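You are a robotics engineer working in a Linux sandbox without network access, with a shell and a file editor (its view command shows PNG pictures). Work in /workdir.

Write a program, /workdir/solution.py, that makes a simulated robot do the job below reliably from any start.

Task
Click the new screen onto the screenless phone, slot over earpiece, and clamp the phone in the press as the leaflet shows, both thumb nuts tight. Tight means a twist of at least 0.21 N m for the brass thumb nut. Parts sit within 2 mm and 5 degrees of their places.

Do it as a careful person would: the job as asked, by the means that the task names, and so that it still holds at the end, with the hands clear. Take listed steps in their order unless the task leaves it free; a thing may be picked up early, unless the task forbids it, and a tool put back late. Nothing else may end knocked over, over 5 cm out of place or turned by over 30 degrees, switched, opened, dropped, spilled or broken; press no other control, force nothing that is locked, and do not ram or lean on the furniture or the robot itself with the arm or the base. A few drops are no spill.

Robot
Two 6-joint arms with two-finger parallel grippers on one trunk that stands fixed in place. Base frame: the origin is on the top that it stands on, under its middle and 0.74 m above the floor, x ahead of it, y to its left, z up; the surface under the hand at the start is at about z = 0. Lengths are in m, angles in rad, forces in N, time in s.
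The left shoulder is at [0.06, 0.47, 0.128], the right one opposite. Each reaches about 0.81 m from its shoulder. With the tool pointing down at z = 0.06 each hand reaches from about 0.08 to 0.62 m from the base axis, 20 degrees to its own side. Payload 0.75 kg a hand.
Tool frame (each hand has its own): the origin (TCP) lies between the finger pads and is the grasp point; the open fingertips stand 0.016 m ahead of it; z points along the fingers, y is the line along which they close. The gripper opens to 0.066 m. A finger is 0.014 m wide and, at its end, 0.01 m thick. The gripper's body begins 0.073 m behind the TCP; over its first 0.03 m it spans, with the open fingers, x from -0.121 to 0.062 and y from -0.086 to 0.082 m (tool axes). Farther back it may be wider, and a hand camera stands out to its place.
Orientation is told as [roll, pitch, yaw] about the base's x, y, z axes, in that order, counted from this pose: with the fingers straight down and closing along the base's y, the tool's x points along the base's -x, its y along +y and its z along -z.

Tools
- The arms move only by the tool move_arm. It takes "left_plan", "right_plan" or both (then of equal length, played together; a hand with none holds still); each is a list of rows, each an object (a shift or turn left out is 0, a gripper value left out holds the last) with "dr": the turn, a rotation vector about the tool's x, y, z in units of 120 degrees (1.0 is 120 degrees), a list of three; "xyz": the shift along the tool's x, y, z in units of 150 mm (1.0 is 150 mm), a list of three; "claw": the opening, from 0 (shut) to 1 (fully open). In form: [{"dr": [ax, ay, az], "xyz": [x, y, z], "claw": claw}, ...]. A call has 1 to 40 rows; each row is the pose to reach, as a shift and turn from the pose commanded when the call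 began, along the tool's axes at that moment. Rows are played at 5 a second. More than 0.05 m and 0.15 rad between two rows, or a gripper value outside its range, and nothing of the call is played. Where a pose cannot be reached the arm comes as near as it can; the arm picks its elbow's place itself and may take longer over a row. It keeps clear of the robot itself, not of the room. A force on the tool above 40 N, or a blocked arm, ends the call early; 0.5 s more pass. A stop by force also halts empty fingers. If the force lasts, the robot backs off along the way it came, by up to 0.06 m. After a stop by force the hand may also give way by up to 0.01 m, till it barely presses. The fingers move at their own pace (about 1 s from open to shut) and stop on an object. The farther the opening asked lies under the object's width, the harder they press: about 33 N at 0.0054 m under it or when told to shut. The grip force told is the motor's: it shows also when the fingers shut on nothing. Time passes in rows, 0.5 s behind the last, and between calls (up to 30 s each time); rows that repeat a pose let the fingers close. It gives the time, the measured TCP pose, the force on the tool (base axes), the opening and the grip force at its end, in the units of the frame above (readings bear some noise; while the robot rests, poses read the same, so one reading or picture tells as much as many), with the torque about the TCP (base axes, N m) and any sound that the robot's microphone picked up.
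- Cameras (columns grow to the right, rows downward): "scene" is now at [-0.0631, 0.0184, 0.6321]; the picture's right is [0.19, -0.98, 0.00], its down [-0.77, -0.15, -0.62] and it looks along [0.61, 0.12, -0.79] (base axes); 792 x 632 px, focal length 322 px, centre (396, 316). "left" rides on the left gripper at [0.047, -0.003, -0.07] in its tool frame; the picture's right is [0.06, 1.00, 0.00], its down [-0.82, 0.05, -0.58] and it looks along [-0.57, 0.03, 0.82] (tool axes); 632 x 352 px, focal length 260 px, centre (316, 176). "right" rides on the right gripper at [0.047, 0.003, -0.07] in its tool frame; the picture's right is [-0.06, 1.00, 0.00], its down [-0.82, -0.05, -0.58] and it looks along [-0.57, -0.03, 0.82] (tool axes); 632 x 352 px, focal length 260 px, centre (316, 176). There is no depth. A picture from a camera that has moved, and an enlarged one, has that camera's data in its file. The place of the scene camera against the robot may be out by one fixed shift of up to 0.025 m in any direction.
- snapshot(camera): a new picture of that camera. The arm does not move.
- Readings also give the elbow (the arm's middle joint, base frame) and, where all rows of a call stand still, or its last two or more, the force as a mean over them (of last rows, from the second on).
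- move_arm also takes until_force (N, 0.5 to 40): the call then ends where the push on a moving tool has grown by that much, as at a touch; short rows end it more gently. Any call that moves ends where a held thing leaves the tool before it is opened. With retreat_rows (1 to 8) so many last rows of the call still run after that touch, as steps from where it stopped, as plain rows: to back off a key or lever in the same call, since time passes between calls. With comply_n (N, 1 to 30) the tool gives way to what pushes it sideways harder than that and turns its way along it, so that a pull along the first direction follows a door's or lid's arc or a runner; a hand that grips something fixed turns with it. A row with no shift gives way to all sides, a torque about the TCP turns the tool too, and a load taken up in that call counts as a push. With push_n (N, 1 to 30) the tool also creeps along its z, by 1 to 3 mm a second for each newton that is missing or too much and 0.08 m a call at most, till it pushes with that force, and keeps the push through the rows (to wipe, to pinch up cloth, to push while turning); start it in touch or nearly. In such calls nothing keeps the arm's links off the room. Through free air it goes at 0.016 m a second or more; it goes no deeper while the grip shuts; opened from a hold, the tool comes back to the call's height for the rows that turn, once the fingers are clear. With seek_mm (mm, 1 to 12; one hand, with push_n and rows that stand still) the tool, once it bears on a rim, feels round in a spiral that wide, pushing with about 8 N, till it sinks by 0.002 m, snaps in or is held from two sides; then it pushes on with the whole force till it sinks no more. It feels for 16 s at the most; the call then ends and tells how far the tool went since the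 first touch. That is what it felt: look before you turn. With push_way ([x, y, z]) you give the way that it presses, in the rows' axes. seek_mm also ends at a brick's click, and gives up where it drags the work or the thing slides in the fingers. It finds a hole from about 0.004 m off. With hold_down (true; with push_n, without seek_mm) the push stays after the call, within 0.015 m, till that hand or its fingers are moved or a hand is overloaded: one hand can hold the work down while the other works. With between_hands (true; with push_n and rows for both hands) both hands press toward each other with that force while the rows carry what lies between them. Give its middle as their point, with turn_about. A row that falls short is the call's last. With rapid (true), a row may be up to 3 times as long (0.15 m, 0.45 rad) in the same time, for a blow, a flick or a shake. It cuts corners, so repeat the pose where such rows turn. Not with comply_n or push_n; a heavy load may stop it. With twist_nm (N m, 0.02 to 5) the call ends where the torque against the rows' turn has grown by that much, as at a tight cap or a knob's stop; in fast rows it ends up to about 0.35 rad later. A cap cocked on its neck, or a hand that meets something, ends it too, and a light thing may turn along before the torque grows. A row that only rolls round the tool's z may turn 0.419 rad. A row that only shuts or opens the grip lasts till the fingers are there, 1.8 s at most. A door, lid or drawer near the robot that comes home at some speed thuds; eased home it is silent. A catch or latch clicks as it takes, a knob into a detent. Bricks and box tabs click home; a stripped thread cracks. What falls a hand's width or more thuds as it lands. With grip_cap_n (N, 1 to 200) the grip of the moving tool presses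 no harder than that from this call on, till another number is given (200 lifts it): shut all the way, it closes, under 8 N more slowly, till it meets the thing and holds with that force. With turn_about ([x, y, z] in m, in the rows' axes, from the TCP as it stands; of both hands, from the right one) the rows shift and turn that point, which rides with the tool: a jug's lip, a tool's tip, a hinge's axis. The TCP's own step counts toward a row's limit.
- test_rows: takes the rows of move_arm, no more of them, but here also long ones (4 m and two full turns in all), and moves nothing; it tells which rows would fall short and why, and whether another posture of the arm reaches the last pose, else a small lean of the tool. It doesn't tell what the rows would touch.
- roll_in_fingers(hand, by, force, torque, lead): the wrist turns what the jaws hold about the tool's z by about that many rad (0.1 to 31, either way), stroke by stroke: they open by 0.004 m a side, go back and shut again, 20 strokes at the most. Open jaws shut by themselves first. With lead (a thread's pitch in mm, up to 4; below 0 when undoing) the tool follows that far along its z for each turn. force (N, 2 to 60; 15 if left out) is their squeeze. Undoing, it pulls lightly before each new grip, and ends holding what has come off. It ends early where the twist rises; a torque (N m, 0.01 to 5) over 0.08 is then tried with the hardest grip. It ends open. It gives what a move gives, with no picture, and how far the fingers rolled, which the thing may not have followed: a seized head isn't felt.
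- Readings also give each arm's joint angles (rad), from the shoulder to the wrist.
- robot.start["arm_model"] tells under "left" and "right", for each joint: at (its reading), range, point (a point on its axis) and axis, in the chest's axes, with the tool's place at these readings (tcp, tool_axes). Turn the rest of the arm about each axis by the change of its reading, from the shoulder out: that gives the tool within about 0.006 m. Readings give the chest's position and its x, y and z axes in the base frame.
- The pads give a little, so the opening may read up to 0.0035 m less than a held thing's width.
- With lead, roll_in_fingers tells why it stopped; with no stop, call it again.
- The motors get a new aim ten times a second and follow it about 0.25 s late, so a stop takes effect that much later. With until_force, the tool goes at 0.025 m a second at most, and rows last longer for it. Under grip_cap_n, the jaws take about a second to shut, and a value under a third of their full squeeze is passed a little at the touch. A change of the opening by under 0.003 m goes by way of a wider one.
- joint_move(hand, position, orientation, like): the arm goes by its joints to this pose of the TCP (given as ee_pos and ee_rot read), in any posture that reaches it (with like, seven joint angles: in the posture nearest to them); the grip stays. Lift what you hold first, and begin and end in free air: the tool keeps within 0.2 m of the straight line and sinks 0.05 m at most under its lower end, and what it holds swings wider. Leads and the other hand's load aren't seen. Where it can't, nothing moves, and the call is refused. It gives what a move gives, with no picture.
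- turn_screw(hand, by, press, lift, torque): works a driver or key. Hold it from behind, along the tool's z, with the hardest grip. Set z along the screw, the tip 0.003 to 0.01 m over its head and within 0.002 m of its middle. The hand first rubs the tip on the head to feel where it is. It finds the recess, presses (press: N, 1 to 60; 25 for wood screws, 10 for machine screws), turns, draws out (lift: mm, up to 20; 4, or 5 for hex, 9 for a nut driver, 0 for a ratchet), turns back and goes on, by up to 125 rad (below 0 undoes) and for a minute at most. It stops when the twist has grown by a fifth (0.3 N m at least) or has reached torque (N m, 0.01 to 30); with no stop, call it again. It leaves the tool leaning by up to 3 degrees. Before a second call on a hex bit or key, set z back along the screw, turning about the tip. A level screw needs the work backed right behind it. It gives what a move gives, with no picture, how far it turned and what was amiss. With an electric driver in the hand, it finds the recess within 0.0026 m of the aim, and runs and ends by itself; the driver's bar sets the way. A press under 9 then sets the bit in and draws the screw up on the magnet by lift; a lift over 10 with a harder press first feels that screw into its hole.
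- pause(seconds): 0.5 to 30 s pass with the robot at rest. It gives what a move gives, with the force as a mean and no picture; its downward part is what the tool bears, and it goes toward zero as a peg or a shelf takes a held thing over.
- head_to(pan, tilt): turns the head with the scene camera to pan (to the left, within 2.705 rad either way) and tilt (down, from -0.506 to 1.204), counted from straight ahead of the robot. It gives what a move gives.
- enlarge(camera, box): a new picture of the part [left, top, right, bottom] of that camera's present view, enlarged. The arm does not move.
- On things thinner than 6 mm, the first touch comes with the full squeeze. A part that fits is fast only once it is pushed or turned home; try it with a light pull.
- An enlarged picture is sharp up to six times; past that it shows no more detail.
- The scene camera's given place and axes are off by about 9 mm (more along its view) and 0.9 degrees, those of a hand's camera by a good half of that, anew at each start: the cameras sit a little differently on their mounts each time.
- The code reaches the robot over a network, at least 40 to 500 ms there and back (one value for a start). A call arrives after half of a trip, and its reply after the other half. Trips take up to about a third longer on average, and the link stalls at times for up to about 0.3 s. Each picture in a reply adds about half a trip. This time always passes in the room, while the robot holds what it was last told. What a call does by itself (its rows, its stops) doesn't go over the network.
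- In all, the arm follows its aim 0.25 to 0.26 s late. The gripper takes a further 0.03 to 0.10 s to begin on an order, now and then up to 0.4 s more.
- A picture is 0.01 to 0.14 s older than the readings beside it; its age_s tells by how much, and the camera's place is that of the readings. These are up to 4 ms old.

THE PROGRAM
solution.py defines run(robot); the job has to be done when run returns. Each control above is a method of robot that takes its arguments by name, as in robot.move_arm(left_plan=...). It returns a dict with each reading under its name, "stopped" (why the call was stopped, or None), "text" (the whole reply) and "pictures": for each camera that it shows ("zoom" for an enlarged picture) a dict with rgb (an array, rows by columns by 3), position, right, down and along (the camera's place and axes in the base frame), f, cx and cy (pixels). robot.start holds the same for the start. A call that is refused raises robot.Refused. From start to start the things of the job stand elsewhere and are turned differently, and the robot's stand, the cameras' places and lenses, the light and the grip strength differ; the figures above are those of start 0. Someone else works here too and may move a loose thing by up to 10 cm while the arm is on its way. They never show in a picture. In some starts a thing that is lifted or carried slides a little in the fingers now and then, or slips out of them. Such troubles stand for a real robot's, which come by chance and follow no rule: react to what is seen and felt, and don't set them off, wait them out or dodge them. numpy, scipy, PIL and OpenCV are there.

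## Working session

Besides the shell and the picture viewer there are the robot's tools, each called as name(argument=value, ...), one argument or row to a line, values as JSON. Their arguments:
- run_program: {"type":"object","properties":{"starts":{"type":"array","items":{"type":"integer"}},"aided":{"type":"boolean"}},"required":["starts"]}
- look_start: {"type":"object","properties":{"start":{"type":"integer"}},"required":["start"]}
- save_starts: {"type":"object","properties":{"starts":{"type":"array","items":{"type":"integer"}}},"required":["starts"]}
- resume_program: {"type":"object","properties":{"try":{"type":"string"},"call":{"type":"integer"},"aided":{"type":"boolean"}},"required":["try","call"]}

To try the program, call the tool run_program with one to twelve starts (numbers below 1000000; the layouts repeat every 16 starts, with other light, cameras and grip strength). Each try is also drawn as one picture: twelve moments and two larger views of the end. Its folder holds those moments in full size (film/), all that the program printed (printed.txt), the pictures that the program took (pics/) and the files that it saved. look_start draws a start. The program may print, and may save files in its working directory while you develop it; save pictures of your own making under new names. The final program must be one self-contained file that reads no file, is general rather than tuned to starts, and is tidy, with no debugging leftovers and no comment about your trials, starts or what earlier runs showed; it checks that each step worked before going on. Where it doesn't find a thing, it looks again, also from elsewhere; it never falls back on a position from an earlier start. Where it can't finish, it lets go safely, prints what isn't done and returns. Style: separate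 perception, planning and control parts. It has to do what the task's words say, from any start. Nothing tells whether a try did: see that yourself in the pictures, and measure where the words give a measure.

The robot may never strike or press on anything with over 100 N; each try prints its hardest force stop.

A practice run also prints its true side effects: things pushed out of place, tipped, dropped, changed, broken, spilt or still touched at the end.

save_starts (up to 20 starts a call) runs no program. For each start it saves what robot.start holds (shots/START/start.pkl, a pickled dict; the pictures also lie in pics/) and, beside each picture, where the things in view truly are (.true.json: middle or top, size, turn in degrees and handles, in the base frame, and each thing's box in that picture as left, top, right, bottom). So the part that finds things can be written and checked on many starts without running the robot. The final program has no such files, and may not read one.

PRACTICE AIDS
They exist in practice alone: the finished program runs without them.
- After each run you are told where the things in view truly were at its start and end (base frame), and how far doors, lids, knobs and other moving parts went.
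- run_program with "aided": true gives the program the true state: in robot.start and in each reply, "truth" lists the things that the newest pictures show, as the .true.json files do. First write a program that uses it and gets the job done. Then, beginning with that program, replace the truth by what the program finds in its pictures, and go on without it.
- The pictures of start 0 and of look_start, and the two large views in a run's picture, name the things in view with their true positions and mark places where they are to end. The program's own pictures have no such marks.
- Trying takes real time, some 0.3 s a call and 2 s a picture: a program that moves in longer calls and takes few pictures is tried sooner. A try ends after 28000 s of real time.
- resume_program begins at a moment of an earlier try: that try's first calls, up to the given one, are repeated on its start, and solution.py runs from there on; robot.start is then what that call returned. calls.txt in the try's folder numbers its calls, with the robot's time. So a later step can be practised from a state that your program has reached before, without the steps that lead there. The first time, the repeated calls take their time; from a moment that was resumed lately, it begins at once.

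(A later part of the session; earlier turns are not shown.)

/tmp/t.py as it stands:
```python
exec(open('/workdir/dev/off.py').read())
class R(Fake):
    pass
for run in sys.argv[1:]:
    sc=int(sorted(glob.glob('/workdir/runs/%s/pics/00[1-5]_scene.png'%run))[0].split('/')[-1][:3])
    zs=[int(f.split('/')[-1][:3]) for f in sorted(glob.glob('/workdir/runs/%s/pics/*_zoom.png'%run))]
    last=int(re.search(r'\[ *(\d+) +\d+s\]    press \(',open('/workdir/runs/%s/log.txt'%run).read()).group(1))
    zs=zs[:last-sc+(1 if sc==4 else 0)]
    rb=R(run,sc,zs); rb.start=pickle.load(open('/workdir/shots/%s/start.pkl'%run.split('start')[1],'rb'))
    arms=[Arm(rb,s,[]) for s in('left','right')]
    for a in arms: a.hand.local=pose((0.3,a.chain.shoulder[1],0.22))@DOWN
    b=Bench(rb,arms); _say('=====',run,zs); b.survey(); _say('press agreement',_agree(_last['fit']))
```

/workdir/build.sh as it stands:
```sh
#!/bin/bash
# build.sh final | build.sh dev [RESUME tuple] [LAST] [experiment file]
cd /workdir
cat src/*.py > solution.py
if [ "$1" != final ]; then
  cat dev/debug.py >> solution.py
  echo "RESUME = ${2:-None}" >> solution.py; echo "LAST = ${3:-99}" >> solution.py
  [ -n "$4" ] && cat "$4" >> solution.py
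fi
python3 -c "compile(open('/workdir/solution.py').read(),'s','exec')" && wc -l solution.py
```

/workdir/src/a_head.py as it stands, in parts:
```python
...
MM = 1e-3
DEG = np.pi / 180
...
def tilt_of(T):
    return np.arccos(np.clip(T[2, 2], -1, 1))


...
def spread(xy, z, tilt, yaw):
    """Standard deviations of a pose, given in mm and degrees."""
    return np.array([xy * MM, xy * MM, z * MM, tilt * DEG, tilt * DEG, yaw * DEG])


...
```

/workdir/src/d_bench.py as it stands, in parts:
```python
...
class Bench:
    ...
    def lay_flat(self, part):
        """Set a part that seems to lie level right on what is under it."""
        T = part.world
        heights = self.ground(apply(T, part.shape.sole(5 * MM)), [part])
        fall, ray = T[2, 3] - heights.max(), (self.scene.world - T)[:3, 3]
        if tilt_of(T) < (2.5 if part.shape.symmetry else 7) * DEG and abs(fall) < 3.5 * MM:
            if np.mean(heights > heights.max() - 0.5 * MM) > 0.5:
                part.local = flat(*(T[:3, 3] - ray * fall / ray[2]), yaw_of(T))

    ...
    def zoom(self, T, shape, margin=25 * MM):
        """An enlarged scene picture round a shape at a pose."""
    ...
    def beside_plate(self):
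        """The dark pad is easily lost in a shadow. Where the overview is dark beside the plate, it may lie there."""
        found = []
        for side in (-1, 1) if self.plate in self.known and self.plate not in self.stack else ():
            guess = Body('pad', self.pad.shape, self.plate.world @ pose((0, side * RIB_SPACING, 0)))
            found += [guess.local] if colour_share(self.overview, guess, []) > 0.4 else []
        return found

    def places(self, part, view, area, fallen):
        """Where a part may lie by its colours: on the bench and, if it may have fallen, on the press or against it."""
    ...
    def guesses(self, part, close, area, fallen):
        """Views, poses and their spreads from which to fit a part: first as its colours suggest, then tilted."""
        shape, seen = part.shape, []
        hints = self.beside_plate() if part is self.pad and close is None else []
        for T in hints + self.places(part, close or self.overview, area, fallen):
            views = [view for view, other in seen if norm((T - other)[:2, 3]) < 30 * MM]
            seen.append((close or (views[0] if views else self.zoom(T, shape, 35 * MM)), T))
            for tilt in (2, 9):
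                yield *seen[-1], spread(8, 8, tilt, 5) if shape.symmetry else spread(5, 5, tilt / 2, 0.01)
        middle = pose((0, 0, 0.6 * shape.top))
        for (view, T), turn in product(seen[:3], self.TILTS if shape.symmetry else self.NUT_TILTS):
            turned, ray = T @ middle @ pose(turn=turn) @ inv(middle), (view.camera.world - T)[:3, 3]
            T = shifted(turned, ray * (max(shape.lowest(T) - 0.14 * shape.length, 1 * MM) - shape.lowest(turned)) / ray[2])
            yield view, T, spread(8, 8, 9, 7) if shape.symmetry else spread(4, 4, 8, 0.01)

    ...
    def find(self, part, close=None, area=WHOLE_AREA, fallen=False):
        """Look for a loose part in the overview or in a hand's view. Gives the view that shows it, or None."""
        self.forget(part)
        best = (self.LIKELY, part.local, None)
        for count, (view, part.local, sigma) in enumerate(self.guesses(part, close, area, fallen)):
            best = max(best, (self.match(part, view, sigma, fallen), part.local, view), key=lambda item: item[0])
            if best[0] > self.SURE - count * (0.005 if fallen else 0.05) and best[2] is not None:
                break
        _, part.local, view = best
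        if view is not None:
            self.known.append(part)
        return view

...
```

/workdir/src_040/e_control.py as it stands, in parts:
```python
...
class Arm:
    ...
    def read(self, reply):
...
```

```bash
cd /workdir; python3 - <<'EOF'
p='src/d_bench.py'; s=open(p).read()
s=s.replace("""        if tilt_of(T) < (2.5 if part.shape.symmetry else 7) * DEG and abs(fall) < 3.5 * MM:
""","""        most_tilt, most_fall = (2.5 * DEG, 4.5 * MM) if part.shape.symmetry else (7 * DEG, 6.5 * MM)
        if tilt_of(T) < most_tilt and abs(fall) < most_fall:
""")
s=s.replace("""        hints = self.beside_plate() if part is self.pad and close is None else []
        for T in hints + self.places(part, close or self.overview, area, fallen):
""","""        for T in self.beside_plate() if part is self.pad and close is None else ():
            seen.append((self.zoom(T, shape, 35 * MM), T))
            for sigma in (spread(1.5, 1.5, 0.5, 0.5), spread(6, 4, 2, 4)):
                yield *seen[-1], sigma
        for T in self.places(part, close or self.overview, area, fallen):
""")
s=s.replace("(0.005 if fallen else 0.05)","(0.005 if fallen else 0.03)")
open(p,'w').write(s)
EOF
python3 /tmp/t.py 040_start117 040_start116 040_start112 040_start113 040_start114 040_start115 038_start14 038_start15 036_start10 036_start9 2>&1 | cut -c1-150 | grep "=====\|find pad\|agreement\|   nut\|False\|   mould"
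```

```text
[1s] ===== 040_start117 [4, 5, 6, 7, 9, 10, 12, 13, 14]
[4s] find pad True (272.5 288.9 10.8 | 0.8 0.5 68.0) f.pad:0.98/152
[10s]    mould (84.8 165.6 0.0 | 0.0 0.0 111.1)
[10s]    nut (156.5 -65.2 0.0 | 0.0 0.0 -0.0)
[10s]    nut (444.6 17.1 0.0 | 0.0 0.0 0.0)
[10s] press agreement f.press:0.96/264
[11s] ===== 040_start116 [4, 5, 6, 7, 9, 10, 11, 12, 14, 16, 17, 18]
[15s] find pad True (351.4 470.1 17.3 | -1.0 -0.6 107.4) f.pad:1.00/131
[21s]    mould (130.5 182.5 0.0 | 0.0 0.0 9.1)
[21s]    nut (399.0 141.7 0.0 | 0.0 0.0 -0.0)
[21s]    nut (474.0 78.2 0.0 | 0.0 0.0 -0.0)
[21s] press agreement f.press:0.88/268
[22s] ===== 040_start112 [5, 6, 7, 8, 10, 11, 13, 14]
[25s] find pad True (344.5 399.1 15.8 | -0.2 -0.8 84.3) f.pad:1.00/152
[31s]    mould (183.1 273.1 7.2 | -0.1 -4.7 42.5)
[31s]    nut (455.8 -197.2 0.0 | 0.0 0.0 -0.0)
[31s]    nut (152.9 61.7 0.0 | 0.0 0.0 -0.0)
[31s] press agreement f.press:0.94/264
[31s] ===== 040_start113 [5, 6, 7, 8, 10, 11, 13, 14]
[34s] find pad True (246.4 293.3 16.9 | 1.1 -0.7 88.0) f.pad:0.99/152
[40s]    mould (190.2 61.8 0.0 | 0.0 0.0 131.4)
[40s]    nut (76.3 -186.3 0.0 | 0.0 0.0 0.0)
[40s]    nut (257.2 -164.0 0.0 | 0.0 0.0 0.0)
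[40s] press agreement f.press:0.95/264
[41s] ===== 040_start114 [5, 6, 7, 8, 9, 11, 12, 14, 15]
[44s] find pad True (281.1 254.4 11.7 | -0.2 0.1 67.0) f.pad:0.98/152
[50s]    mould (202.0 -18.9 11.9 | -10.0 4.1 112.1)
[50s]    nut (408.3 -107.4 -0.0 | 0.0 0.0 0.0)
[50s]    nut (36.4 -271.5 0.0 | 0.0 0.0 0.0)
[50s] press agreement f.press:0.86/236
[51s] ===== 040_start115 [5, 6, 7, 8, 10, 12, 13, 14, 16, 17]
[54s] find pad True (371.6 445.4 12.0 | 1.0 -0.2 90.1) f.pad:0.97/152
[62s]    mould (55.3 221.6 -0.0 | 0.0 0.0 68.0)
[62s]    nut (335.4 -216.3 4.0 | 0.0 0.0 0.0)
[62s]    nut (94.9 77.5 0.0 | 0.0 0.0 0.0)
[62s] press agreement f.press:0.91/270
[63s] ===== 038_start14 [4, 5, 6, 7, 9, 10, 12, 13, 14]
[66s] find pad True (355.6 258.4 11.1 | 0.6 0.3 102.1) f.pad:1.00/152
[72s]    mould (198.8 209.6 7.6 | -2.5 -4.5 42.0)
[72s]    nut (223.3 -138.1 0.0 | 0.0 0.0 0.0)
[72s]    nut (340.6 -192.6 0.0 | 0.0 0.0 0.0)
[72s] press agreement f.press:0.93/264
[73s] ===== 038_start15 [5, 6, 7, 8, 10, 12, 13]
[76s] find pad True (336.1 377.2 13.1 | 0.3 0.2 95.5) f.pad:1.00/152
[83s]    mould (187.5 328.4 9.4 | -2.4 -4.7 34.4)
[83s]    nut (147.1 -278.6 4.0 | 0.0 0.0 -0.0)
[83s]    nut (422.6 174.4 0.0 | 0.0 0.0 0.0)
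[83s] press agreement f.press:0.91/264
[84s] ===== 036_start10 [4, 5, 6, 7, 8, 10, 11, 13, 14]
[89s] find pad True (332.0 392.5 15.1 | 0.7 -0.7 81.5) f.pad:0.92/152
[95s]    mould (242.7 202.2 9.5 | -18.0 -0.4 4.5)
[95s]    nut (419.2 -138.5 0.0 | 0.0 0.0 -0.0)
[95s]    nut (403.9 138.5 0.0 | 0.0 0.0 -0.0)
[95s] press agreement f.press:0.94/226
[96s] ===== 036_start9 [4, 5, 6, 7, 8, 9, 11, 12, 14, 15, 16]
[100s] find pad True (356.6 262.8 15.8 | 0.2 -0.6 83.4) f.pad:1.00/152
[108s]    mould (198.4 290.1 6.8 | -3.8 -4.4 34.7)
[108s]    nut (215.1 -103.5 -0.0 | 0.0 0.0 -0.0)
[108s]    nut (184.2 -389.7 4.0 | 0.0 0.0 0.0)
[108s] press agreement f.press:0.96/264
```

```bash
cd /workdir; ./build.sh dev None 99
```

```text
2459 solution.py
```

run_program(
  starts=[118,119,105,106,107,109,110,111],
)

```text
start 118: the program ran to its end; ended at 779 s after 450 calls; force stops 0; side effects: none; picture: runs/044_start118/film.png
truly, at the start (base frame, m): green phone mould middle [0.283, 0.144, 0.014], turned -180.0 degrees; screenless pink phone middle [0.211, -0.224, 0.018], turned -112.0 degrees; black press pad middle [0.353, 0.338, 0.018], turned -104.0 degrees; red pressure plate middle [0.433, 0.319, 0.019], turned -104.0 degrees; new white screen middle [0.291, -0.256, 0.015], turned -112.0 degrees; brass thumb nut middle [0.511, -0.029, 0.008], turned 33.0 degrees; brass thumb nut middle [0.442, 0.045, 0.008], turned -119.0 degrees; grey press mat middle [0.351, 0.339, 0.007], turned -104.0 degrees; grey screen mat middle [0.275, -0.274, 0.007], turned -112.0 degrees; screen press leaflet middle [0.657, -0.039, 0.133], turned -89.0 degrees
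truly, at the end (base frame, m): green phone mould middle [0.32, 0.009, 0.02], turned 90.0 degrees; screenless pink phone middle [0.32, 0.009, 0.025], turned -90.0 degrees; black press pad middle [0.32, 0.01, 0.033], turned -90.0 degrees; red pressure plate middle [0.32, 0.01, 0.042], turned -90.0 degrees; new white screen middle [0.32, 0.009, 0.028], turned -90.0 degrees; brass thumb nut middle [0.32, -0.074, 0.055], turned -4.0 degrees; brass thumb nut middle [0.32, 0.094, 0.055], turned 123.0 degrees; grey press mat middle [0.351, 0.339, 0.007], turned -104.0 degrees; grey screen mat middle [0.275, -0.274, 0.007], turned -112.0 degrees
Trying again: the left arm was stopped in row 8 (left hand): the held thing left the tool.
SOUNDS ['snap'] calls 450 real 942

start 119: the program ran to its end; ended at 779 s after 429 calls; force stops 0; side effects: none; picture: runs/044_start119/film.png
truly, at the start (base frame, m): green phone mould middle [0.155, 0.086, 0.009], turned 81.0 degrees; screenless pink phone middle [0.251, -0.288, 0.018], turned -82.0 degrees; black press pad middle [0.265, 0.285, 0.018], turned -76.0 degrees; red pressure plate middle [0.345, 0.305, 0.019], turned -76.0 degrees; new white screen middle [0.336, -0.276, 0.015], turned -82.0 degrees; brass thumb nut middle [0.154, -0.057, 0.008], turned -56.0 degrees; brass thumb nut middle [0.425, -0.017, 0.008], turned 54.0 degrees; grey screen mat middle [0.331, -0.299, 0.007], turned -82.0 degrees; grey press mat middle [0.263, 0.284, 0.007], turned -76.0 degrees; screen press leaflet middle [0.61, -0.057, 0.133], turned -86.0 degrees
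truly, at the end (base frame, m): green phone mould middle [0.319, 0.009, 0.02], turned 90.0 degrees; screenless pink phone middle [0.319, 0.009, 0.025], turned -90.0 degrees; black press pad middle [0.32, 0.01, 0.033], turned -90.0 degrees; red pressure plate middle [0.32, 0.01, 0.042], turned -90.0 degrees; new white screen middle [0.319, 0.009, 0.028], turned -90.0 degrees; brass thumb nut middle [0.32, 0.094, 0.055], turned 153.0 degrees; brass thumb nut middle [0.32, -0.074, 0.055], turned -6.0 degrees; grey screen mat middle [0.331, -0.299, 0.007], turned -82.0 degrees; grey press mat middle [0.263, 0.284, 0.007], turned -76.0 degrees
Trying again: the nut is not where it was.
SOUNDS ['snap'] calls 429 real 889

start 105: the program ran to its end; ended at 937 s after 531 calls; force stops 0; side effects: none; picture: runs/044_start105/film.png
truly, at the start (base frame, m): green phone mould middle [0.208, 0.276, 0.014], turned 35.0 degrees; screenless pink phone middle [0.2, -0.3, 0.018], turned -102.0 degrees; black press pad middle [0.367, 0.248, 0.018], turned -97.0 degrees; red pressure plate middle [0.449, 0.239, 0.019], turned -97.0 degrees; new white screen middle [0.284, -0.318, 0.015], turned -102.0 degrees; brass thumb nut middle [0.194, -0.404, 0.012], turned 74.0 degrees; brass thumb nut middle [0.225, -0.118, 0.008], turned 58.0 degrees; grey press mat middle [0.365, 0.248, 0.007], turned -97.0 degrees; grey screen mat middle [0.272, -0.338, 0.007], turned -102.0 degrees; screen press leaflet middle [0.641, 0.045, 0.133], turned -83.0 degrees
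truly, at the end (base frame, m): green phone mould middle [0.319, -0.041, 0.02], turned -90.0 degrees; screenless pink phone middle [0.319, -0.041, 0.025], turned -90.0 degrees; black press pad middle [0.32, -0.04, 0.033], turned -90.0 degrees; red pressure plate middle [0.32, -0.041, 0.042], turned -90.0 degrees; new white screen middle [0.319, -0.041, 0.028], turned -90.0 degrees; brass thumb nut middle [0.32, 0.044, 0.055], turned -96.0 degrees; brass thumb nut middle [0.32, -0.124, 0.055], turned 40.0 degrees; grey screen mat middle [0.272, -0.338, 0.007], turned -102.0 degrees; grey press mat middle [0.365, 0.248, 0.007], turned -97.0 degrees
Trying again: the left arm was stopped in row 1 (left hand): the held thing left the tool.
Trying again: the left arm was stopped in row 10 (left hand): the held thing left the tool.
Trying again: the nut is not where it was.
Trying again: the right arm was out of reach.
Trying again: the right arm was out of reach.
SOUNDS ['snap'] calls 531 real 1142

start 106: the program ran to its end; ended at 700 s after 403 calls; force stops 0; side effects: none; picture: runs/044_start106/film.png
truly, at the start (base frame, m): green phone mould middle [0.255, 0.185, 0.016], turned 4.0 degrees; screenless pink phone middle [0.169, -0.178, 0.018], turned -111.0 degrees; black press pad middle [0.347, 0.371, 0.018], turned -100.0 degrees; red pressure plate middle [0.428, 0.358, 0.019], turned -100.0 degrees; new white screen middle [0.249, -0.209, 0.015], turned -111.0 degrees; brass thumb nut middle [0.415, 0.117, 0.008], turned -27.0 degrees; brass thumb nut middle [0.426, -0.16, 0.008], turned 171.0 degrees; grey screen mat middle [0.234, -0.227, 0.007], turned -111.0 degrees; grey press mat middle [0.345, 0.372, 0.007], turned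 -100.0 degrees; screen press leaflet middle [0.632, 0.032, 0.133], turned -94.0 degrees
truly, at the end (base frame, m): green phone mould middle [0.32, 0.059, 0.02], turned -90.0 degrees; screenless pink phone middle [0.32, 0.059, 0.025], turned -90.0 degrees; black press pad middle [0.321, 0.059, 0.033], turned -90.0 degrees; red pressure plate middle [0.32, 0.059, 0.042], turned -90.0 degrees; new white screen middle [0.32, 0.059, 0.028], turned -90.0 degrees; brass thumb nut middle [0.32, 0.144, 0.055], turned -82.0 degrees; brass thumb nut middle [0.32, -0.024, 0.055], turned 44.0 degrees; grey press mat middle [0.345, 0.372, 0.007], turned -100.0 degrees; grey screen mat middle [0.234, -0.227, 0.007], turned -111.0 degrees
SOUNDS ['snap', 'pop', 'snap'] calls 403 real 851

start 107: the program ran to its end; ended at 698 s after 412 calls; force stops 0; side effects: none; picture: runs/044_start107/film.png
truly, at the start (base frame, m): green phone mould middle [0.345, -0.065, 0.02], turned 139.0 degrees; screenless pink phone middle [0.216, -0.298, 0.018], turned -97.0 degrees; black press pad middle [0.292, 0.269, 0.018], turned -82.0 degrees; red pressure plate middle [0.373, 0.28, 0.019], turned -82.0 degrees; new white screen middle [0.301, -0.309, 0.015], turned -97.0 degrees; brass thumb nut middle [0.442, 0.062, 0.008], turned -99.0 degrees; brass thumb nut middle [0.517, -0.26, 0.008], turned -77.0 degrees; screen press leaflet middle [0.618, 0.032, 0.133], turned -103.0 degrees; grey press mat middle [0.29, 0.269, 0.007], turned -82.0 degrees; grey screen mat middle [0.29, -0.33, 0.007], turned -97.0 degrees
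truly, at the end (base frame, m): green phone mould middle [0.319, -0.041, 0.02], turned -90.0 degrees; screenless pink phone middle [0.319, -0.041, 0.025], turned -90.0 degrees; black press pad middle [0.319, -0.04, 0.033], turned -90.0 degrees; red pressure plate middle [0.321, -0.04, 0.042], turned -90.0 degrees; new white screen middle [0.319, -0.041, 0.028], turned -90.0 degrees; brass thumb nut middle [0.32, 0.044, 0.055], turned -155.0 degrees; brass thumb nut middle [0.32, -0.124, 0.055], turned 135.0 degrees; grey screen mat middle [0.29, -0.33, 0.007], turned -97.0 degrees; grey press mat middle [0.29, 0.269, 0.007], turned -82.0 degrees
SOUNDS ['snap'] calls 412 real 862

start 109: the program ran to its end; ended at 707 s after 415 calls; force stops 0; side effects: none; picture: runs/044_start109/film.png
truly, at the start (base frame, m): green phone mould middle [0.084, 0.23, 0.015], turned -150.0 degrees; screenless pink phone middle [0.149, -0.255, 0.018], turned -76.0 degrees; black press pad middle [0.262, 0.291, 0.018], turned -105.0 degrees; red pressure plate middle [0.342, 0.27, 0.019], turned -105.0 degrees; new white screen middle [0.232, -0.234, 0.015], turned -76.0 degrees; brass thumb nut middle [0.396, 0.048, 0.008], turned -173.0 degrees; brass thumb nut middle [0.363, -0.009, 0.008], turned 33.0 degrees; grey press mat middle [0.26, 0.292, 0.007], turned -105.0 degrees; screen press leaflet middle [0.573, -0.028, 0.133], turned -88.0 degrees; grey screen mat middle [0.23, -0.257, 0.007], turned -76.0 degrees
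truly, at the end (base frame, m): green phone mould middle [0.27, 0.01, 0.02], turned -90.0 degrees; screenless pink phone middle [0.271, 0.01, 0.025], turned -90.0 degrees; black press pad middle [0.27, 0.011, 0.033], turned -90.0 degrees; red pressure plate middle [0.271, 0.009, 0.042], turned -90.0 degrees; new white screen middle [0.271, 0.01, 0.028], turned -90.0 degrees; brass thumb nut middle [0.27, 0.094, 0.055], turned 56.0 degrees; brass thumb nut middle [0.27, -0.074, 0.055], turned -71.0 degrees; grey press mat middle [0.26, 0.292, 0.007], turned -105.0 degrees; grey screen mat middle [0.23, -0.257, 0.007], turned -76.0 degrees
SOUNDS ['snap', 'pop', 'snap'] calls 415 real 838

start 110: the program ran to its end; ended at 758 s after 409 calls; force stops 0; side effects: none; picture: runs/044_start110/film.png
truly, at the start (base frame, m): green phone mould middle [0.203, 0.222, 0.015], turned -138.0 degrees; screenless pink phone middle [0.206, -0.33, 0.018], turned -95.0 degrees; black press pad middle [0.36, 0.271, 0.018], turned -78.0 degrees; red pressure plate middle [0.441, 0.288, 0.019], turned -78.0 degrees; new white screen middle [0.291, -0.337, 0.015], turned -95.0 degrees; brass thumb nut middle [0.227, -0.125, 0.008], turned -148.0 degrees; brass thumb nut middle [0.344, -0.18, 0.008], turned 59.0 degrees; grey press mat middle [0.358, 0.27, 0.007], turned -78.0 degrees; grey screen mat middle [0.281, -0.359, 0.007], turned -95.0 degrees; screen press leaflet middle [0.644, -0.054, 0.133], turned -88.0 degrees
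truly, at the end (base frame, m): green phone mould middle [0.32, -0.041, 0.02], turned -90.0 degrees; screenless pink phone middle [0.321, -0.041, 0.025], turned -90.0 degrees; black press pad middle [0.32, -0.04, 0.033], turned -90.0 degrees; red pressure plate middle [0.32, -0.039, 0.042], turned -90.0 degrees; new white screen middle [0.321, -0.041, 0.028], turned -90.0 degrees; brass thumb nut middle [0.32, -0.124, 0.055], turned 154.0 degrees; brass thumb nut middle [0.32, 0.044, 0.055], turned -12.0 degrees; grey screen mat middle [0.281, -0.359, 0.007], turned -95.0 degrees; grey press mat middle [0.358, 0.27, 0.007], turned -78.0 degrees
Trying again: the nut is not where it was.
SOUNDS ['snap'] calls 409 real 866

start 111: the program ran to its end; ended at 960 s after 544 calls; force stops 0; side effects: none; picture: runs/044_start111/film.png
truly, at the start (base frame, m): green phone mould middle [0.186, 0.314, 0.015], turned -145.0 degrees; screenless pink phone middle [0.169, -0.194, 0.018], turned -107.0 degrees; black press pad middle [0.335, 0.364, 0.018], turned -84.0 degrees; red pressure plate middle [0.416, 0.372, 0.019], turned -84.0 degrees; new white screen middle [0.251, -0.219, 0.015], turned -107.0 degrees; brass thumb nut middle [0.422, 0.161, 0.008], turned 38.0 degrees; brass thumb nut middle [0.15, -0.293, 0.012], turned 35.0 degrees; screen press leaflet middle [0.587, -0.042, 0.133], turned -98.0 degrees; grey screen mat middle [0.237, -0.237, 0.007], turned -107.0 degrees; grey press mat middle [0.333, 0.364, 0.007], turned -84.0 degrees
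truly, at the end (base frame, m): green phone mould middle [0.319, 0.06, 0.02], turned -90.0 degrees; screenless pink phone middle [0.319, 0.06, 0.025], turned -90.0 degrees; black press pad middle [0.32, 0.059, 0.033], turned -90.0 degrees; red pressure plate middle [0.32, 0.06, 0.042], turned -90.0 degrees; new white screen middle [0.319, 0.06, 0.028], turned -90.0 degrees; brass thumb nut middle [0.32, 0.144, 0.055], turned 6.0 degrees; brass thumb nut middle [0.32, -0.024, 0.055], turned 82.0 degrees; grey press mat middle [0.333, 0.364, 0.007], turned -84.0 degrees; grey screen mat middle [0.237, -0.237, 0.007], turned -107.0 degrees
Trying again: the fingers missed the screen.
Trying again: the fingers missed the screen.
Trying again: the fingers missed the screen.
Trying again: the fingers missed the screen.
SOUNDS ['snap', 'pop', 'snap'] calls 544 real 1120
```

```bash
cd /workdir; for r in runs/044_*; do echo -n "$r: "; grep TURN $r/log.txt | awk '{printf "%s:%s%s ", $(NF-6), $(NF-3), $(NF-2)} END{print ""}';  awk '/=== step/{st=$0; sub(/.*=== step /,"",st); st=substr(st,1,1)} /heard/{ s=$NF; getline n; f=n; sub(/^\[[^]]*\] +/,"",f); split(f,b," "); printf "   %s(%s:%s) ", s, st, substr(b[2],1,22)} END{print ""}' $r/log.txt; done; cat dev/brief.sh dev/seg.sh; dev/brief.sh 044_start111 170 | head -90
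```

```text
runs/044_start105: 1:0.02S 0:0.02S 1:0.05S 0:0.05S 1:0.01S 0:0.06S 1:0.08S 0:0.10S 1:0.38S 0:0.37S 1:0.36S 
   snap'](4:sink/press_on) 
runs/044_start106: 1:0.03S 0:0.04S 1:0.04S 0:0.05S 1:0.04S 0:0.05p 1:0.09S 0:0.09S 1:0.15S 0:0.37S 1:0.36S 0:0.39S 
   snap'](4:sink/press_on)    pop'](8:grip/turn_on)    snap'](8:roll_to/turn_on) 
runs/044_start107: 1:0.03S 0:0.03S 1:0.01S 0:0.02S 1:0.03S 0:0.03S 1:0.07S 0:0.13S 1:0.25S 0:0.38S 1:0.35S 0:0.35S 
   snap'](4:sink/press_on) 
runs/044_start109: 1:0.05S 0:0.01S 1:0.03S 0:0.02S 1:0.03S 0:0.01S 1:0.05S 0:0.07S 1:0.03S 0:0.08p 1:0.33S 0:0.35S 1:0.35S 
   snap'](4:sink/press_on)    pop'](8:roll_to/turn_on)    snap'](8:roll_to/turn_on) 
runs/044_start110: 1:0.05S 0:0.05S 1:0.01S 0:-0.01S 1:0.02S 0:0.09S 1:0.05S 0:0.07S 1:0.33S 0:0.36S 1:0.35S 
   snap'](4:sink/press_on) 
runs/044_start111: 1:0.09S 0:0.02S 1:0.04S 0:0.07S 1:-0.01S 0:0.04S 1:0.05p 0:0.04p 0:0.03p 0:0.04p 0:0.03p 0:0.03p 0:0.00p 0:0.11S 1:0.17S 0:0.34S 1:0.35S 0:0.36S 
   snap'](3:wipe/drag)    pop'](8:roll_to/turn_on)    snap'](8:roll_to/turn_on) 
runs/044_start118: 1:0.05S 0:0.01S 1:0.02S 0:0.04S 1:0.04S 0:0.05S 1:0.04S 0:0.02S 1:0.08S 0:0.08S 1:0.17S 0:0.17S 1:0.35S 0:0.36S 1:0.36S 
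   snap'](4:sink/press_on) 
runs/044_start119: 1:0.02S 0:0.05S 1:0.03S 0:0.04S 1:0.04S 0:0.03S 1:0.05S 0:0.05S 1:0.07S 0:0.07S 1:0.16S 0:0.38S 1:0.35S 0:0.39S 
   snap'](4:sink/press_on) 
#!/bin/bash
# brief.sh run_folder : the main events of a try
grep -E "=== step|Trying|While|Stopped|Trouble|heard|stopped: [a-z]|TURN|SOUNDS| False |plan |Error|FORCED|INSTALLED|INSPECTED|find " runs/$1/log.txt | cut -c1-${2:-170}
#!/bin/bash
# seg.sh run from to [width]
awk -F'[][]' -v lo=$2 -v hi=$3 '{split($2,a," "); if (a[1]>=lo && a[1]<=hi) print}' runs/$1/log.txt | cut -c1-${4:-200}
[  0    4s] === step 0 look at the bench
[  5   27s] find mould True (160.3 306.0 11.1 | -1.9 -4.3 34.1) f.mould:1.00/227
[  6   36s] find plate True (390.0 361.1 13.7 | 1.4 -0.3 95.3) f.plate:1.00/152
[  7   41s] find pad True (308.6 353.5 14.9 | 1.2 -0.3 95.2) f.pad:1.00/152
[  8   63s] find screen True (217.6 -226.9 16.2 | -0.9 -0.0 -107.6) f.screen:1.00/156
[  9   73s] find phone True (137.4 -202.5 14.2 | -1.0 -0.0 -107.6) f.phone:0.99/222
[ 10   77s] find nut True (117.5 -302.7 3.4 | 0.2 0.6 0.0) f.nut:1.00/82
[ 11   80s] find nut True (394.4 150.4 -1.3 | -0.1 0.9 -0.0) f.nut:0.96/81
[ 13   88s] === step 1 put the mould on the studs
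[ 13   88s] plan mould ('0.62', 'left', 'grasp', '(4.0 0.0 12.8 | 0.0 0.0 0.0)', 'goal', '(317.2 52.3 14.0 | 0.0 0.0 -90.6)')
[ 40  138s] === step 2 lay the phone in the mould
[ 40  139s] plan phone ('1.78', 'right', 'grasp', '(0.2 -0.0 13.0 | 0.0 -15.0 180.0)', 'goal', '(317.6 51.8 22.0 | 0.0 0.0 -90.4)')
[ 66  212s] === step 3 lay the screen on the phone
[ 66  212s] plan screen ('1.86', 'right', 'grasp', '(0.2 -0.0 11.0 | 0.0 -15.0 180.0)', 'goal', '(317.2 51.6 28.5 | 0.0 0.0 -90.3)')
[ 86  259s] plan screen ('1.40', 'left', 'grasp', '(4.0 0.0 14.6 | 0.0 0.0 0.0)', 'goal', '(317.2 51.6 28.5 | 0.0 0.0 -90.3)')
[ 95  278s] Trying again: the fingers missed the screen.
[100  293s] find screen True (314.5 49.5 30.6 | 0.4 0.1 -90.2) f.screen:1.00/156
[103  303s] plan screen ('2.50', 'left', 'grasp', '(19.0 0.0 15.7 | 0.0 0.0 0.0)', 'goal', '(316.6 51.9 28.5 | 0.0 0.0 -90.4)')
[110  316s] Trying again: the fingers missed the screen.
[115  337s] find screen True (314.9 49.5 30.6 | 0.4 0.0 -89.9) f.screen:1.00/156
[118  355s] plan screen ('2.51', 'left', 'grasp', '(6.7 0.0 15.8 | 0.0 10.0 0.0)', 'goal', '(316.6 52.0 28.5 | 0.0 0.0 -90.3)')
[118  358s] plan screen ('2.03', 'left', 'grasp', '(1.2 0.0 14.3 | 0.0 -10.0 0.0)', 'goal', '(316.6 52.0 28.5 | 0.0 0.0 -90.3)')
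[118  358s] plan screen ('0.97', 'left', 'grasp', '(4.0 0.0 12.8 | 0.0 0.0 0.0)', 'goal', '(316.6 52.0 28.5 | 0.0 0.0 -90.3)')
[118  358s] plan screen ('2.52', 'left', 'grasp', '(-0.2 0.0 14.9 | 0.0 -15.0 0.0)', 'goal', '(316.6 52.0 28.5 | 0.0 0.0 -90.3)')
[118  359s] plan screen ('0.97', 'left', 'grasp', '(4.0 0.0 12.8 | 0.0 0.0 0.0)', 'goal', '(316.6 52.0 28.5 | 0.0 0.0 -90.3)')
[121  380s]     move_arm stopped: None ['heard: snap']
[127  408s] find screen True (314.5 50.1 29.9 | 0.3 -0.5 -90.8) f.screen:0.99/156
[130  418s] plan screen ('1.62', 'left', 'grasp', '(4.0 0.0 15.7 | 0.0 0.0 0.0)', 'goal', '(316.3 52.0 28.5 | 0.0 0.0 -90.4)')
[138  430s] Trying again: the fingers missed the screen.
[143  444s] find screen True (314.8 50.1 29.8 | 0.3 -0.5 -90.8) f.screen:1.00/156
[146  454s] plan screen ('2.50', 'left', 'grasp', '(19.0 0.0 15.7 | 0.0 0.0 0.0)', 'goal', '(316.4 52.0 28.5 | 0.0 0.0 -90.4)')
[153  463s] Trying again: the fingers missed the screen.
[158  478s] find screen True (314.8 50.4 29.8 | 0.3 -0.5 -90.8) f.screen:1.00/156
[161  486s] plan screen ('2.52', 'left', 'grasp', '(6.7 0.0 15.8 | 0.0 10.0 0.0)', 'goal', '(316.4 52.2 28.5 | 0.0 0.0 -90.5)')
[161  487s] plan screen ('2.03', 'left', 'grasp', '(1.2 0.0 14.3 | 0.0 -10.0 0.0)', 'goal', '(316.4 52.2 28.5 | 0.0 0.0 -90.5)')
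[161  487s] plan screen ('0.98', 'left', 'grasp', '(4.0 0.0 12.8 | 0.0 0.0 0.0)', 'goal', '(316.4 52.2 28.5 | 0.0 0.0 -90.5)')
[161  488s] plan screen ('2.51', 'left', 'grasp', '(-0.2 0.0 14.9 | 0.0 -15.0 0.0)', 'goal', '(316.4 52.2 28.5 | 0.0 0.0 -90.5)')
[161  488s] plan screen ('0.99', 'left', 'grasp', '(4.0 0.0 12.8 | 0.0 0.0 0.0)', 'goal', '(316.4 52.2 28.5 | 0.0 0.0 -90.5)')
[170  514s] find screen True (315.3 52.2 28.9 | 0.5 0.1 -90.6) f.screen:0.99/156
[173  522s] === step 4 click the screen on
[182  538s] === step 5 lay the pad on
[182  538s] plan pad ('0.49', 'left', 'grasp', '(4.0 0.0 12.3 | 0.0 0.0 0.0)', 'goal', '(317.2 52.3 29.5 | 0.0 0.0 -90.6)')
[204  581s] === step 6 lay the plate on
[204  581s] plan plate ('0.71', 'left', 'grasp', '(4.0 0.0 13.3 | 0.0 0.0 0.0)', 'goal', '(317.2 52.3 37.5 | 0.0 0.0 -90.6)')
[227  626s] === step 7 run the nuts down
[227  626s] plan nut ('4.32', 'right', 'grasp', '(-7.9 0.0 20.1 | 0.0 -30.0 0.0)', 'goal', '(318.1 136.3 55.0 | 0.0 0.0 74.4)')
[227  627s] plan nut ('0.94', 'left', 'grasp', '(-2.7 0.0 19.1 | 0.0 -10.0 0.0)', 'goal', '(316.3 -31.7 55.0 | 0.0 0.0 -60.6)')
[227  627s] plan nut ('0.02', 'right', 'grasp', '(0.0 0.0 17.8 | 0.0 0.0 0.0)', 'goal', '(316.3 -31.7 55.0 | 0.0 0.0 59.4)')
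[227  627s] plan nut ('0.40', 'left', 'grasp', '(0.0 0.0 17.8 | 0.0 0.0 0.0)', 'goal', '(318.1 136.3 55.0 | 0.0 0.0 -45.6)')
[227  627s] plan nut ('0.02', 'right', 'grasp', '(0.0 0.0 17.8 | 0.0 0.0 0.0)', 'goal', '(316.3 -31.7 55.0 | 0.0 0.0 59.4)')
[289  734s] plan nut ('0.40', 'left', 'grasp', '(0.0 0.0 17.8 | 0.0 0.0 0.0)', 'goal', '(318.1 136.3 55.0 | 0.0 0.0 -45.6)')
[348  841s] === step 8 tighten the nuts
[356  849s] TURN 1 (1.2, False) 0.09 S z 48.10
[369  870s] TURN 0 (1.2, False) 0.02 S z 48.12
[379  885s] TURN 1 (0.4, False) 0.04 S z 48.10
[389  902s] TURN 0 (0.8, False) 0.07 S z 48.12
[400  921s] TURN 1 (0.8, False) -0.01 S z 48.10
[412  938s] TURN 0 (0.8, False) 0.04 S z 48.12
[422  951s]     move_arm stopped: None ['heard: pop']
[423  952s] TURN 1 (0.8, False) 0.05 p z 48.10
[434  966s] TURN 0 (0.8, False) 0.04 p z 48.12
[441  973s] TURN 0 (0.8, False) 0.03 p z 48.12
[447  978s] TURN 0 (0.8, False) 0.04 p z 48.12
[453  985s] TURN 0 (0.8, False) 0.03 p z 48.12
[460  993s] TURN 0 (0.8, False) 0.03 p z 48.12
[470 1002s] TURN 0 (0.8, False) 0.00 p z 48.12
[475 1006s]     move_arm stopped: None ['heard: snap']
[478 1010s] TURN 0 (0.8, False) 0.11 S z 48.12
[490 1029s] TURN 1 (0.8, True) 0.17 S z 48.10
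[515 1071s] TURN 0 (0.8, True) 0.34 S z 48.12
[531 1099s] TURN 1 (0.8, False) 0.35 S z 48.10
[541 1115s] TURN 0 (0.8, False) 0.36 S z 48.12
[544 1120s] SOUNDS ['snap', 'pop', 'snap'] calls 544 real 1120
```

View /workdir/runs/044_start111/film.png

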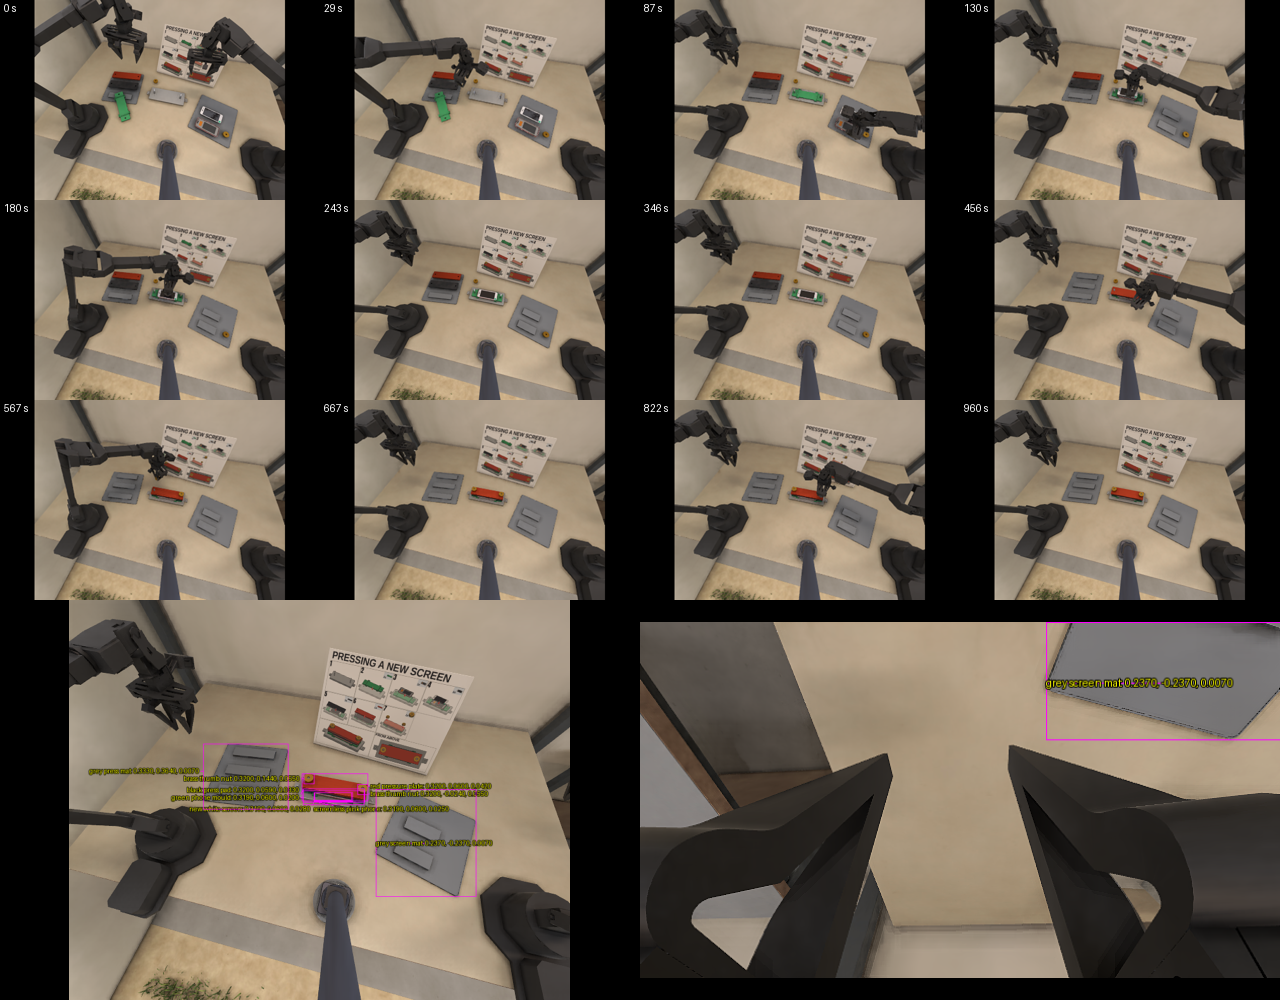

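```bash
cd /workdir; dev/seg.sh 044_start111 62 104 215 | grep -v "tip in part\|grip/"; ls runs/044_start111/fit_0[789]* runs/044_start111/fit_1[0-8]*
```

```text
[ 62  205s] stack phone True {} hand moved (0.42 0.24 0.45 | 0.00 0.00 0.07) err (1.97 5.66 -0.59 | 1.69 -0.80 -0.32)
[ 62  205s]        c.press:0.91/86 c.mould:0.90/46 c.phone:0.97/190 f.press:0.93/204 f.mould:0.97/136 f.phone:0.99/114
[ 62  205s]        part moved (-0.03 -0.03 -0.05 | 0.05 -0.11 0.07) in press (-0.7 0.0 23.4 | -0.3 -1.0 -179.7) in hand (-3.5 -0.1 -12.2 | -0.1 -15.1 179.9)
[ 64  209s]     r go/let_go 5 rows; at (317.5 52.1 68.4 | 0.4 -14.0 89.6) lag [ 0.3  2.5  4.7 -3.3 -6.8  1.5] F [1.1, 3.6, 0.2] Tz -0.03 gap 65.9
[ 66  212s] stack phone True {} hand moved (-0.03 0.24 0.34 | -0.04 -0.19 0.08) err (1.93 5.89 -0.27 | 1.63 -0.99 -0.17)
[ 66  212s]        c.press:0.95/106 c.mould:0.93/51 c.phone:1.00/171 f.press:0.93/229 f.mould:0.99/154 f.phone:0.96/143
[ 66  212s]        part moved (-0.04 0.00 -0.11 | 0.37 1.13 0.02) in press (-0.7 0.0 21.9 | 0.0 0.1 -179.7) in hand (-11.9 -0.3 -44.6 | 0.3 -14.1 -179.9)
[ 66  212s] === saved state 3 at call 66
[ 66  212s] === step 3 lay the screen on the phone
[ 66  212s] plan screen ('1.86', 'right', 'grasp', '(0.2 -0.0 11.0 | 0.0 -15.0 180.0)', 'goal', '(317.2 51.6 28.5 | 0.0 0.0 -90.3)')
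[ 67  217s]     r travel/pick 23 rows; at (244.8 -226.3 85.6 | -0.2 -15.1 72.5) lag [-0.8 -4.9  3.6 -1.3 -1.9 -1.6] F [0.1, 1.2, -0.1] Tz 0.01 gap 65.9
[ 68  220s] part screen True {} hand moved (0.28 1.02 -0.37 | 0.43 -0.01 0.01) err (3.71 5.89 -1.39 | 1.55 -0.94 -0.50)
[ 68  220s]        c.screen:0.98/102
[ 69  222s]     r go/pick 6 rows; at (244.8 -225.0 41.9 | -0.1 -14.9 72.6) lag [ 2.7 -2.  -4.  -5.5  6.7  4.5] F [-1.2, -0.3, -0.5] Tz -0.02 gap 65.9
[ 70  223s] part screen True {} hand moved (0.42 0.09 0.07 | 0.04 -0.20 0.04) err (4.07 5.95 -1.20 | 1.48 -1.11 -0.55)
[ 70  223s]        c.screen:1.00/112
[ 71  225s]     r go/pick 6 rows; at (245.6 -225.2 25.2 | -0.2 -15.1 72.4) lag [ 1.1  0.1 -0.8 -5.6 -2.3  6.6] F [0.3, 0.3, 0.1] Tz -0.01 gap 65.9
[ 73  233s]     r travel/carry 18 rows; at (233.1 52.8 64.9 | -0.4 -15.0 89.6) lag [ 2.1  5.  -3.5 -4.8 -0.8  4.2] F [0.8, 1.5, -0.5] Tz 0.04 gap 55.2
[ 74  235s] held screen True c.screen:1.00/118 moved (-0.39 1.02 0.05 | 0.02 0.10 -0.17) in hand (-3.0 -0.0 -11.1 | -0.3 -15.0 -179.9)
[ 75  238s]     r go/bring_over 9 rows; at (318.6 50.7 60.2 | -0.3 -15.1 89.6) lag [-2.8 -0.8  5.1 -0.1 -5.7 -0.8] F [4.2, 5.3, -0.1] Tz 0.02 gap 55.2
[ 77  243s] stack screen True {} hand moved (-0.20 0.14 0.60 | 0.45 0.03 0.12) err (1.48 5.98 -0.11 | 2.01 -0.83 -0.14)
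[ 77  243s]        c.press:0.88/49 c.screen:0.99/118 f.press:0.93/222 f.mould:0.98/141 f.phone:0.74/62 f.screen:0.96/64
[ 77  243s]        part moved (-0.01 -0.04 -0.03 | 0.28 0.02 -0.01) in press (-1.2 -1.4 48.2 | 0.9 0.1 179.9) in hand (-3.0 0.0 -11.1 | 0.0 -15.0 -180.0)
[ 78  247s]     r go/bring_over 3 rows; at (317.0 51.2 50.6 | -0.2 -15.3 90.1) lag [ -0.3  -6.3  14.7   1.8 -13.8  -8.5] F [1.7, 3.0, 0.5] Tz -0.01 gap 55.2
[ 79  248s]     r nudge/settle 3 rows; at (317.5 52.2 50.9 | -0.3 -15.6 89.9) lag [ 0.2 -1.3  2.3  0.1 -3.6 -2.1] F [1.9, 3.8, 0.9] Tz 0.01 gap 55.2
[ 81  251s] stack screen True {} hand moved (0.08 -0.09 0.02 | -0.14 -0.04 0.05) err (1.52 5.91 -0.01 | 1.87 -0.84 -0.12)
[ 81  251s]        c.press:0.90/75 c.screen:1.00/118 f.press:0.92/214 f.mould:0.97/139 f.phone:0.71/33 f.screen:0.99/63
[ 81  251s]        part moved (0.01 0.01 0.02 | 0.00 0.00 -0.02) in press (-0.0 -0.3 39.4 | 0.4 0.7 -179.6) in hand (-3.0 -0.0 -11.1 | 0.0 -15.0 -180.0)
[ 82  253s]     r sink/enter 5 rows; at (316.5 49.4 46.8 | 0.1 -15.1 89.7) lag [-0.2 -6.3 11.  -1.4  0.2  0.9] F [-1.2, -2.9, -0.5] Tz -0.01 gap 55.2
[ 84  256s]     r go/let_go 5 rows; at (317.7 50.2 80.9 | -0.2 -15.0 89.8) lag [ 0.2  4.7 -5.3 -2.9 -1.4 -1.7] F [3.2, 5.2, 0.9] Tz 0.02 gap 62.2
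[ 86  259s] stack screen True {} hand moved (0.25 -0.17 0.60 | -0.03 0.07 -0.06) err (1.77 5.69 0.52 | 1.80 -0.79 -0.12)
[ 86  259s]        c.press:0.91/105 c.mould:0.97/51 c.phone:0.84/43 c.screen:0.97/105 f.press:0.92/230 f.mould:1.00/148 f.phone:0.47/38 f.screen:0.99/112
[ 86  259s]        part moved (0.06 0.02 0.35 | 0.56 0.04 0.15) in press (-2.9 0.7 28.9 | 0.6 0.1 -179.5) in hand (-13.9 1.6 -49.4 | 0.3 -14.8 -179.9)
[ 86  259s] plan screen ('1.40', 'left', 'grasp', '(4.0 0.0 14.6 | 0.0 0.0 0.0)', 'goal', '(317.2 51.6 28.5 | 0.0 0.0 -90.3)')
[ 87  265s]     r travel/park 28 rows; at (299.8 -469.1 222.1 | -0.1 0.2 0.1) lag [ 4.7  1.2 -7.9 -1.8  9.8  2.2] F [0.7, 0.2, 1.1] Tz -0.07 gap 62.2
[ 89  270s]     l travel/pick 23 rows; at (315.3 45.1 103.1 | 0.7 0.1 -90.1) lag [ 3.2 -1.5  3.9 -2.8 -3.1  4.3] F [0.8, -1.9, 1.0] Tz -0.02 gap 65.6
[ 90  272s] part screen True {} hand moved (-0.65 -0.49 0.21 | -0.36 0.15 0.08) err (-0.78 -1.05 1.87 | 0.55 2.17 5.78)
[ 90  272s]        c.screen:1.00/112
[ 91  273s]     l go/pick 6 rows; at (316.4 46.2 53.9 | 0.3 0.1 -90.1) lag [-2.2 -2.   2.7  3.1  0.1 -2.9] F [0.9, -1.4, -0.8] Tz 0.0 gap 65.6
[ 92  275s] part screen True {} hand moved (0.05 0.30 -0.04 | -0.09 0.03 -0.01) err (-0.32 -0.70 1.68 | 0.59 2.14 5.79)
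[ 92  275s]        c.screen:0.99/119
[ 93  276s]     l go/pick 4 rows; at (314.8 46.6 44.9 | 0.7 0.1 -90.0) lag [ 2.8 -7.2 13.  -3.7 -7.5  4.7] F [-0.6, 1.3, -0.6] Tz 0.02 gap 65.6
[ 94  277s]     l sink/pick 5 rows; at (314.7 46.6 42.2 | 0.6 0.2 -89.9) lag [ -0.2 -16.8   0.9   1.   -3.3   1.4] F [-1.3, 2.0, 0.5] Tz -0.06 gap 65.6
[ 95  278s] Trying again: the fingers missed the screen.
[ 97  283s]     l travel/park 25 rows; at (299.4 469.6 221.3 | -0.1 -0.1 0.0) lag [ 1.2 -3.1 -1.8  1.   3.4  2. ] F [1.0, 0.4, 0.6] Tz -0.01 gap 66.0
[100  293s] find screen True (314.5 49.5 30.6 | 0.4 0.1 -90.2) f.screen:1.00/156
[101  297s]     l travel/inspect 24 rows; at (314.0 45.8 87.5 | -0.1 -0.1 -90.3) lag [-0.4 -2.1  6.6  2.6 -5.8 -2.3] F [1.3, -1.8, -0.3] Tz 0.01 gap 66.0
[103  302s] stack screen True {} hand moved (-0.26 -0.01 0.14 | 0.31 -0.17 -0.11) err (-0.63 -0.73 1.83 | 0.92 1.98 5.65)
[103  302s]        c.press:0.88/112 c.mould:1.00/43 c.phone:0.84/25 c.screen:0.99/112 f.press:0.91/230 f.mould:0.99/159 f.phone:0.47/38 f.screen:0.99/122
[103  302s]        part moved (-0.44 1.33 -1.37 | 0.51 0.33 0.01) in press (-2.8 1.7 29.1 | 0.7 0.2 -179.5) in hand (-4.3 2.0 -58.3 | 1.0 0.5 0.1)
[103  303s] plan screen ('2.50', 'left', 'grasp', '(19.0 0.0 15.7 | 0.0 0.0 0.0)', 'goal', '(316.6 51.9 28.5 | 0.0 0.0 -90.4)')
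[104  305s]     l travel/pick 5 rows; at (316.1 31.1 100.9 | 0.2 0.1 -90.0) lag [ 1.7 -0.6  8.7 -3.8 -7.6  4. ] F [1.9, -1.1, -1.4] Tz -0.01 gap 66.0
runs/044_start111/fit_070_part.jpg
runs/044_start111/fit_074_held.jpg
runs/044_start111/fit_077_stack.jpg
runs/044_start111/fit_081_stack.jpg
runs/044_start111/fit_086_stack.jpg
runs/044_start111/fit_090_part.jpg
runs/044_start111/fit_092_part.jpg
runs/044_start111/fit_100_find.jpg
runs/044_start111/fit_103_stack.jpg
runs/044_start111/fit_105_part.jpg
runs/044_start111/fit_107_part.jpg
runs/044_start111/fit_115_find.jpg
runs/044_start111/fit_118_stack.jpg
runs/044_start111/fit_127_find.jpg
runs/044_start111/fit_130_stack.jpg
runs/044_start111/fit_132_part.jpg
runs/044_start111/fit_134_part.jpg
runs/044_start111/fit_143_find.jpg
runs/044_start111/fit_146_stack.jpg
runs/044_start111/fit_148_part.jpg
runs/044_start111/fit_150_part.jpg
runs/044_start111/fit_158_find.jpg
runs/044_start111/fit_161_stack.jpg
runs/044_start111/fit_170_find.jpg
runs/044_start111/fit_173_stack.jpg
runs/044_start111/fit_176_stack.jpg
runs/044_start111/fit_182_stack.jpg
runs/044_start111/fit_184_part.jpg
runs/044_start111/fit_186_part.jpg
```

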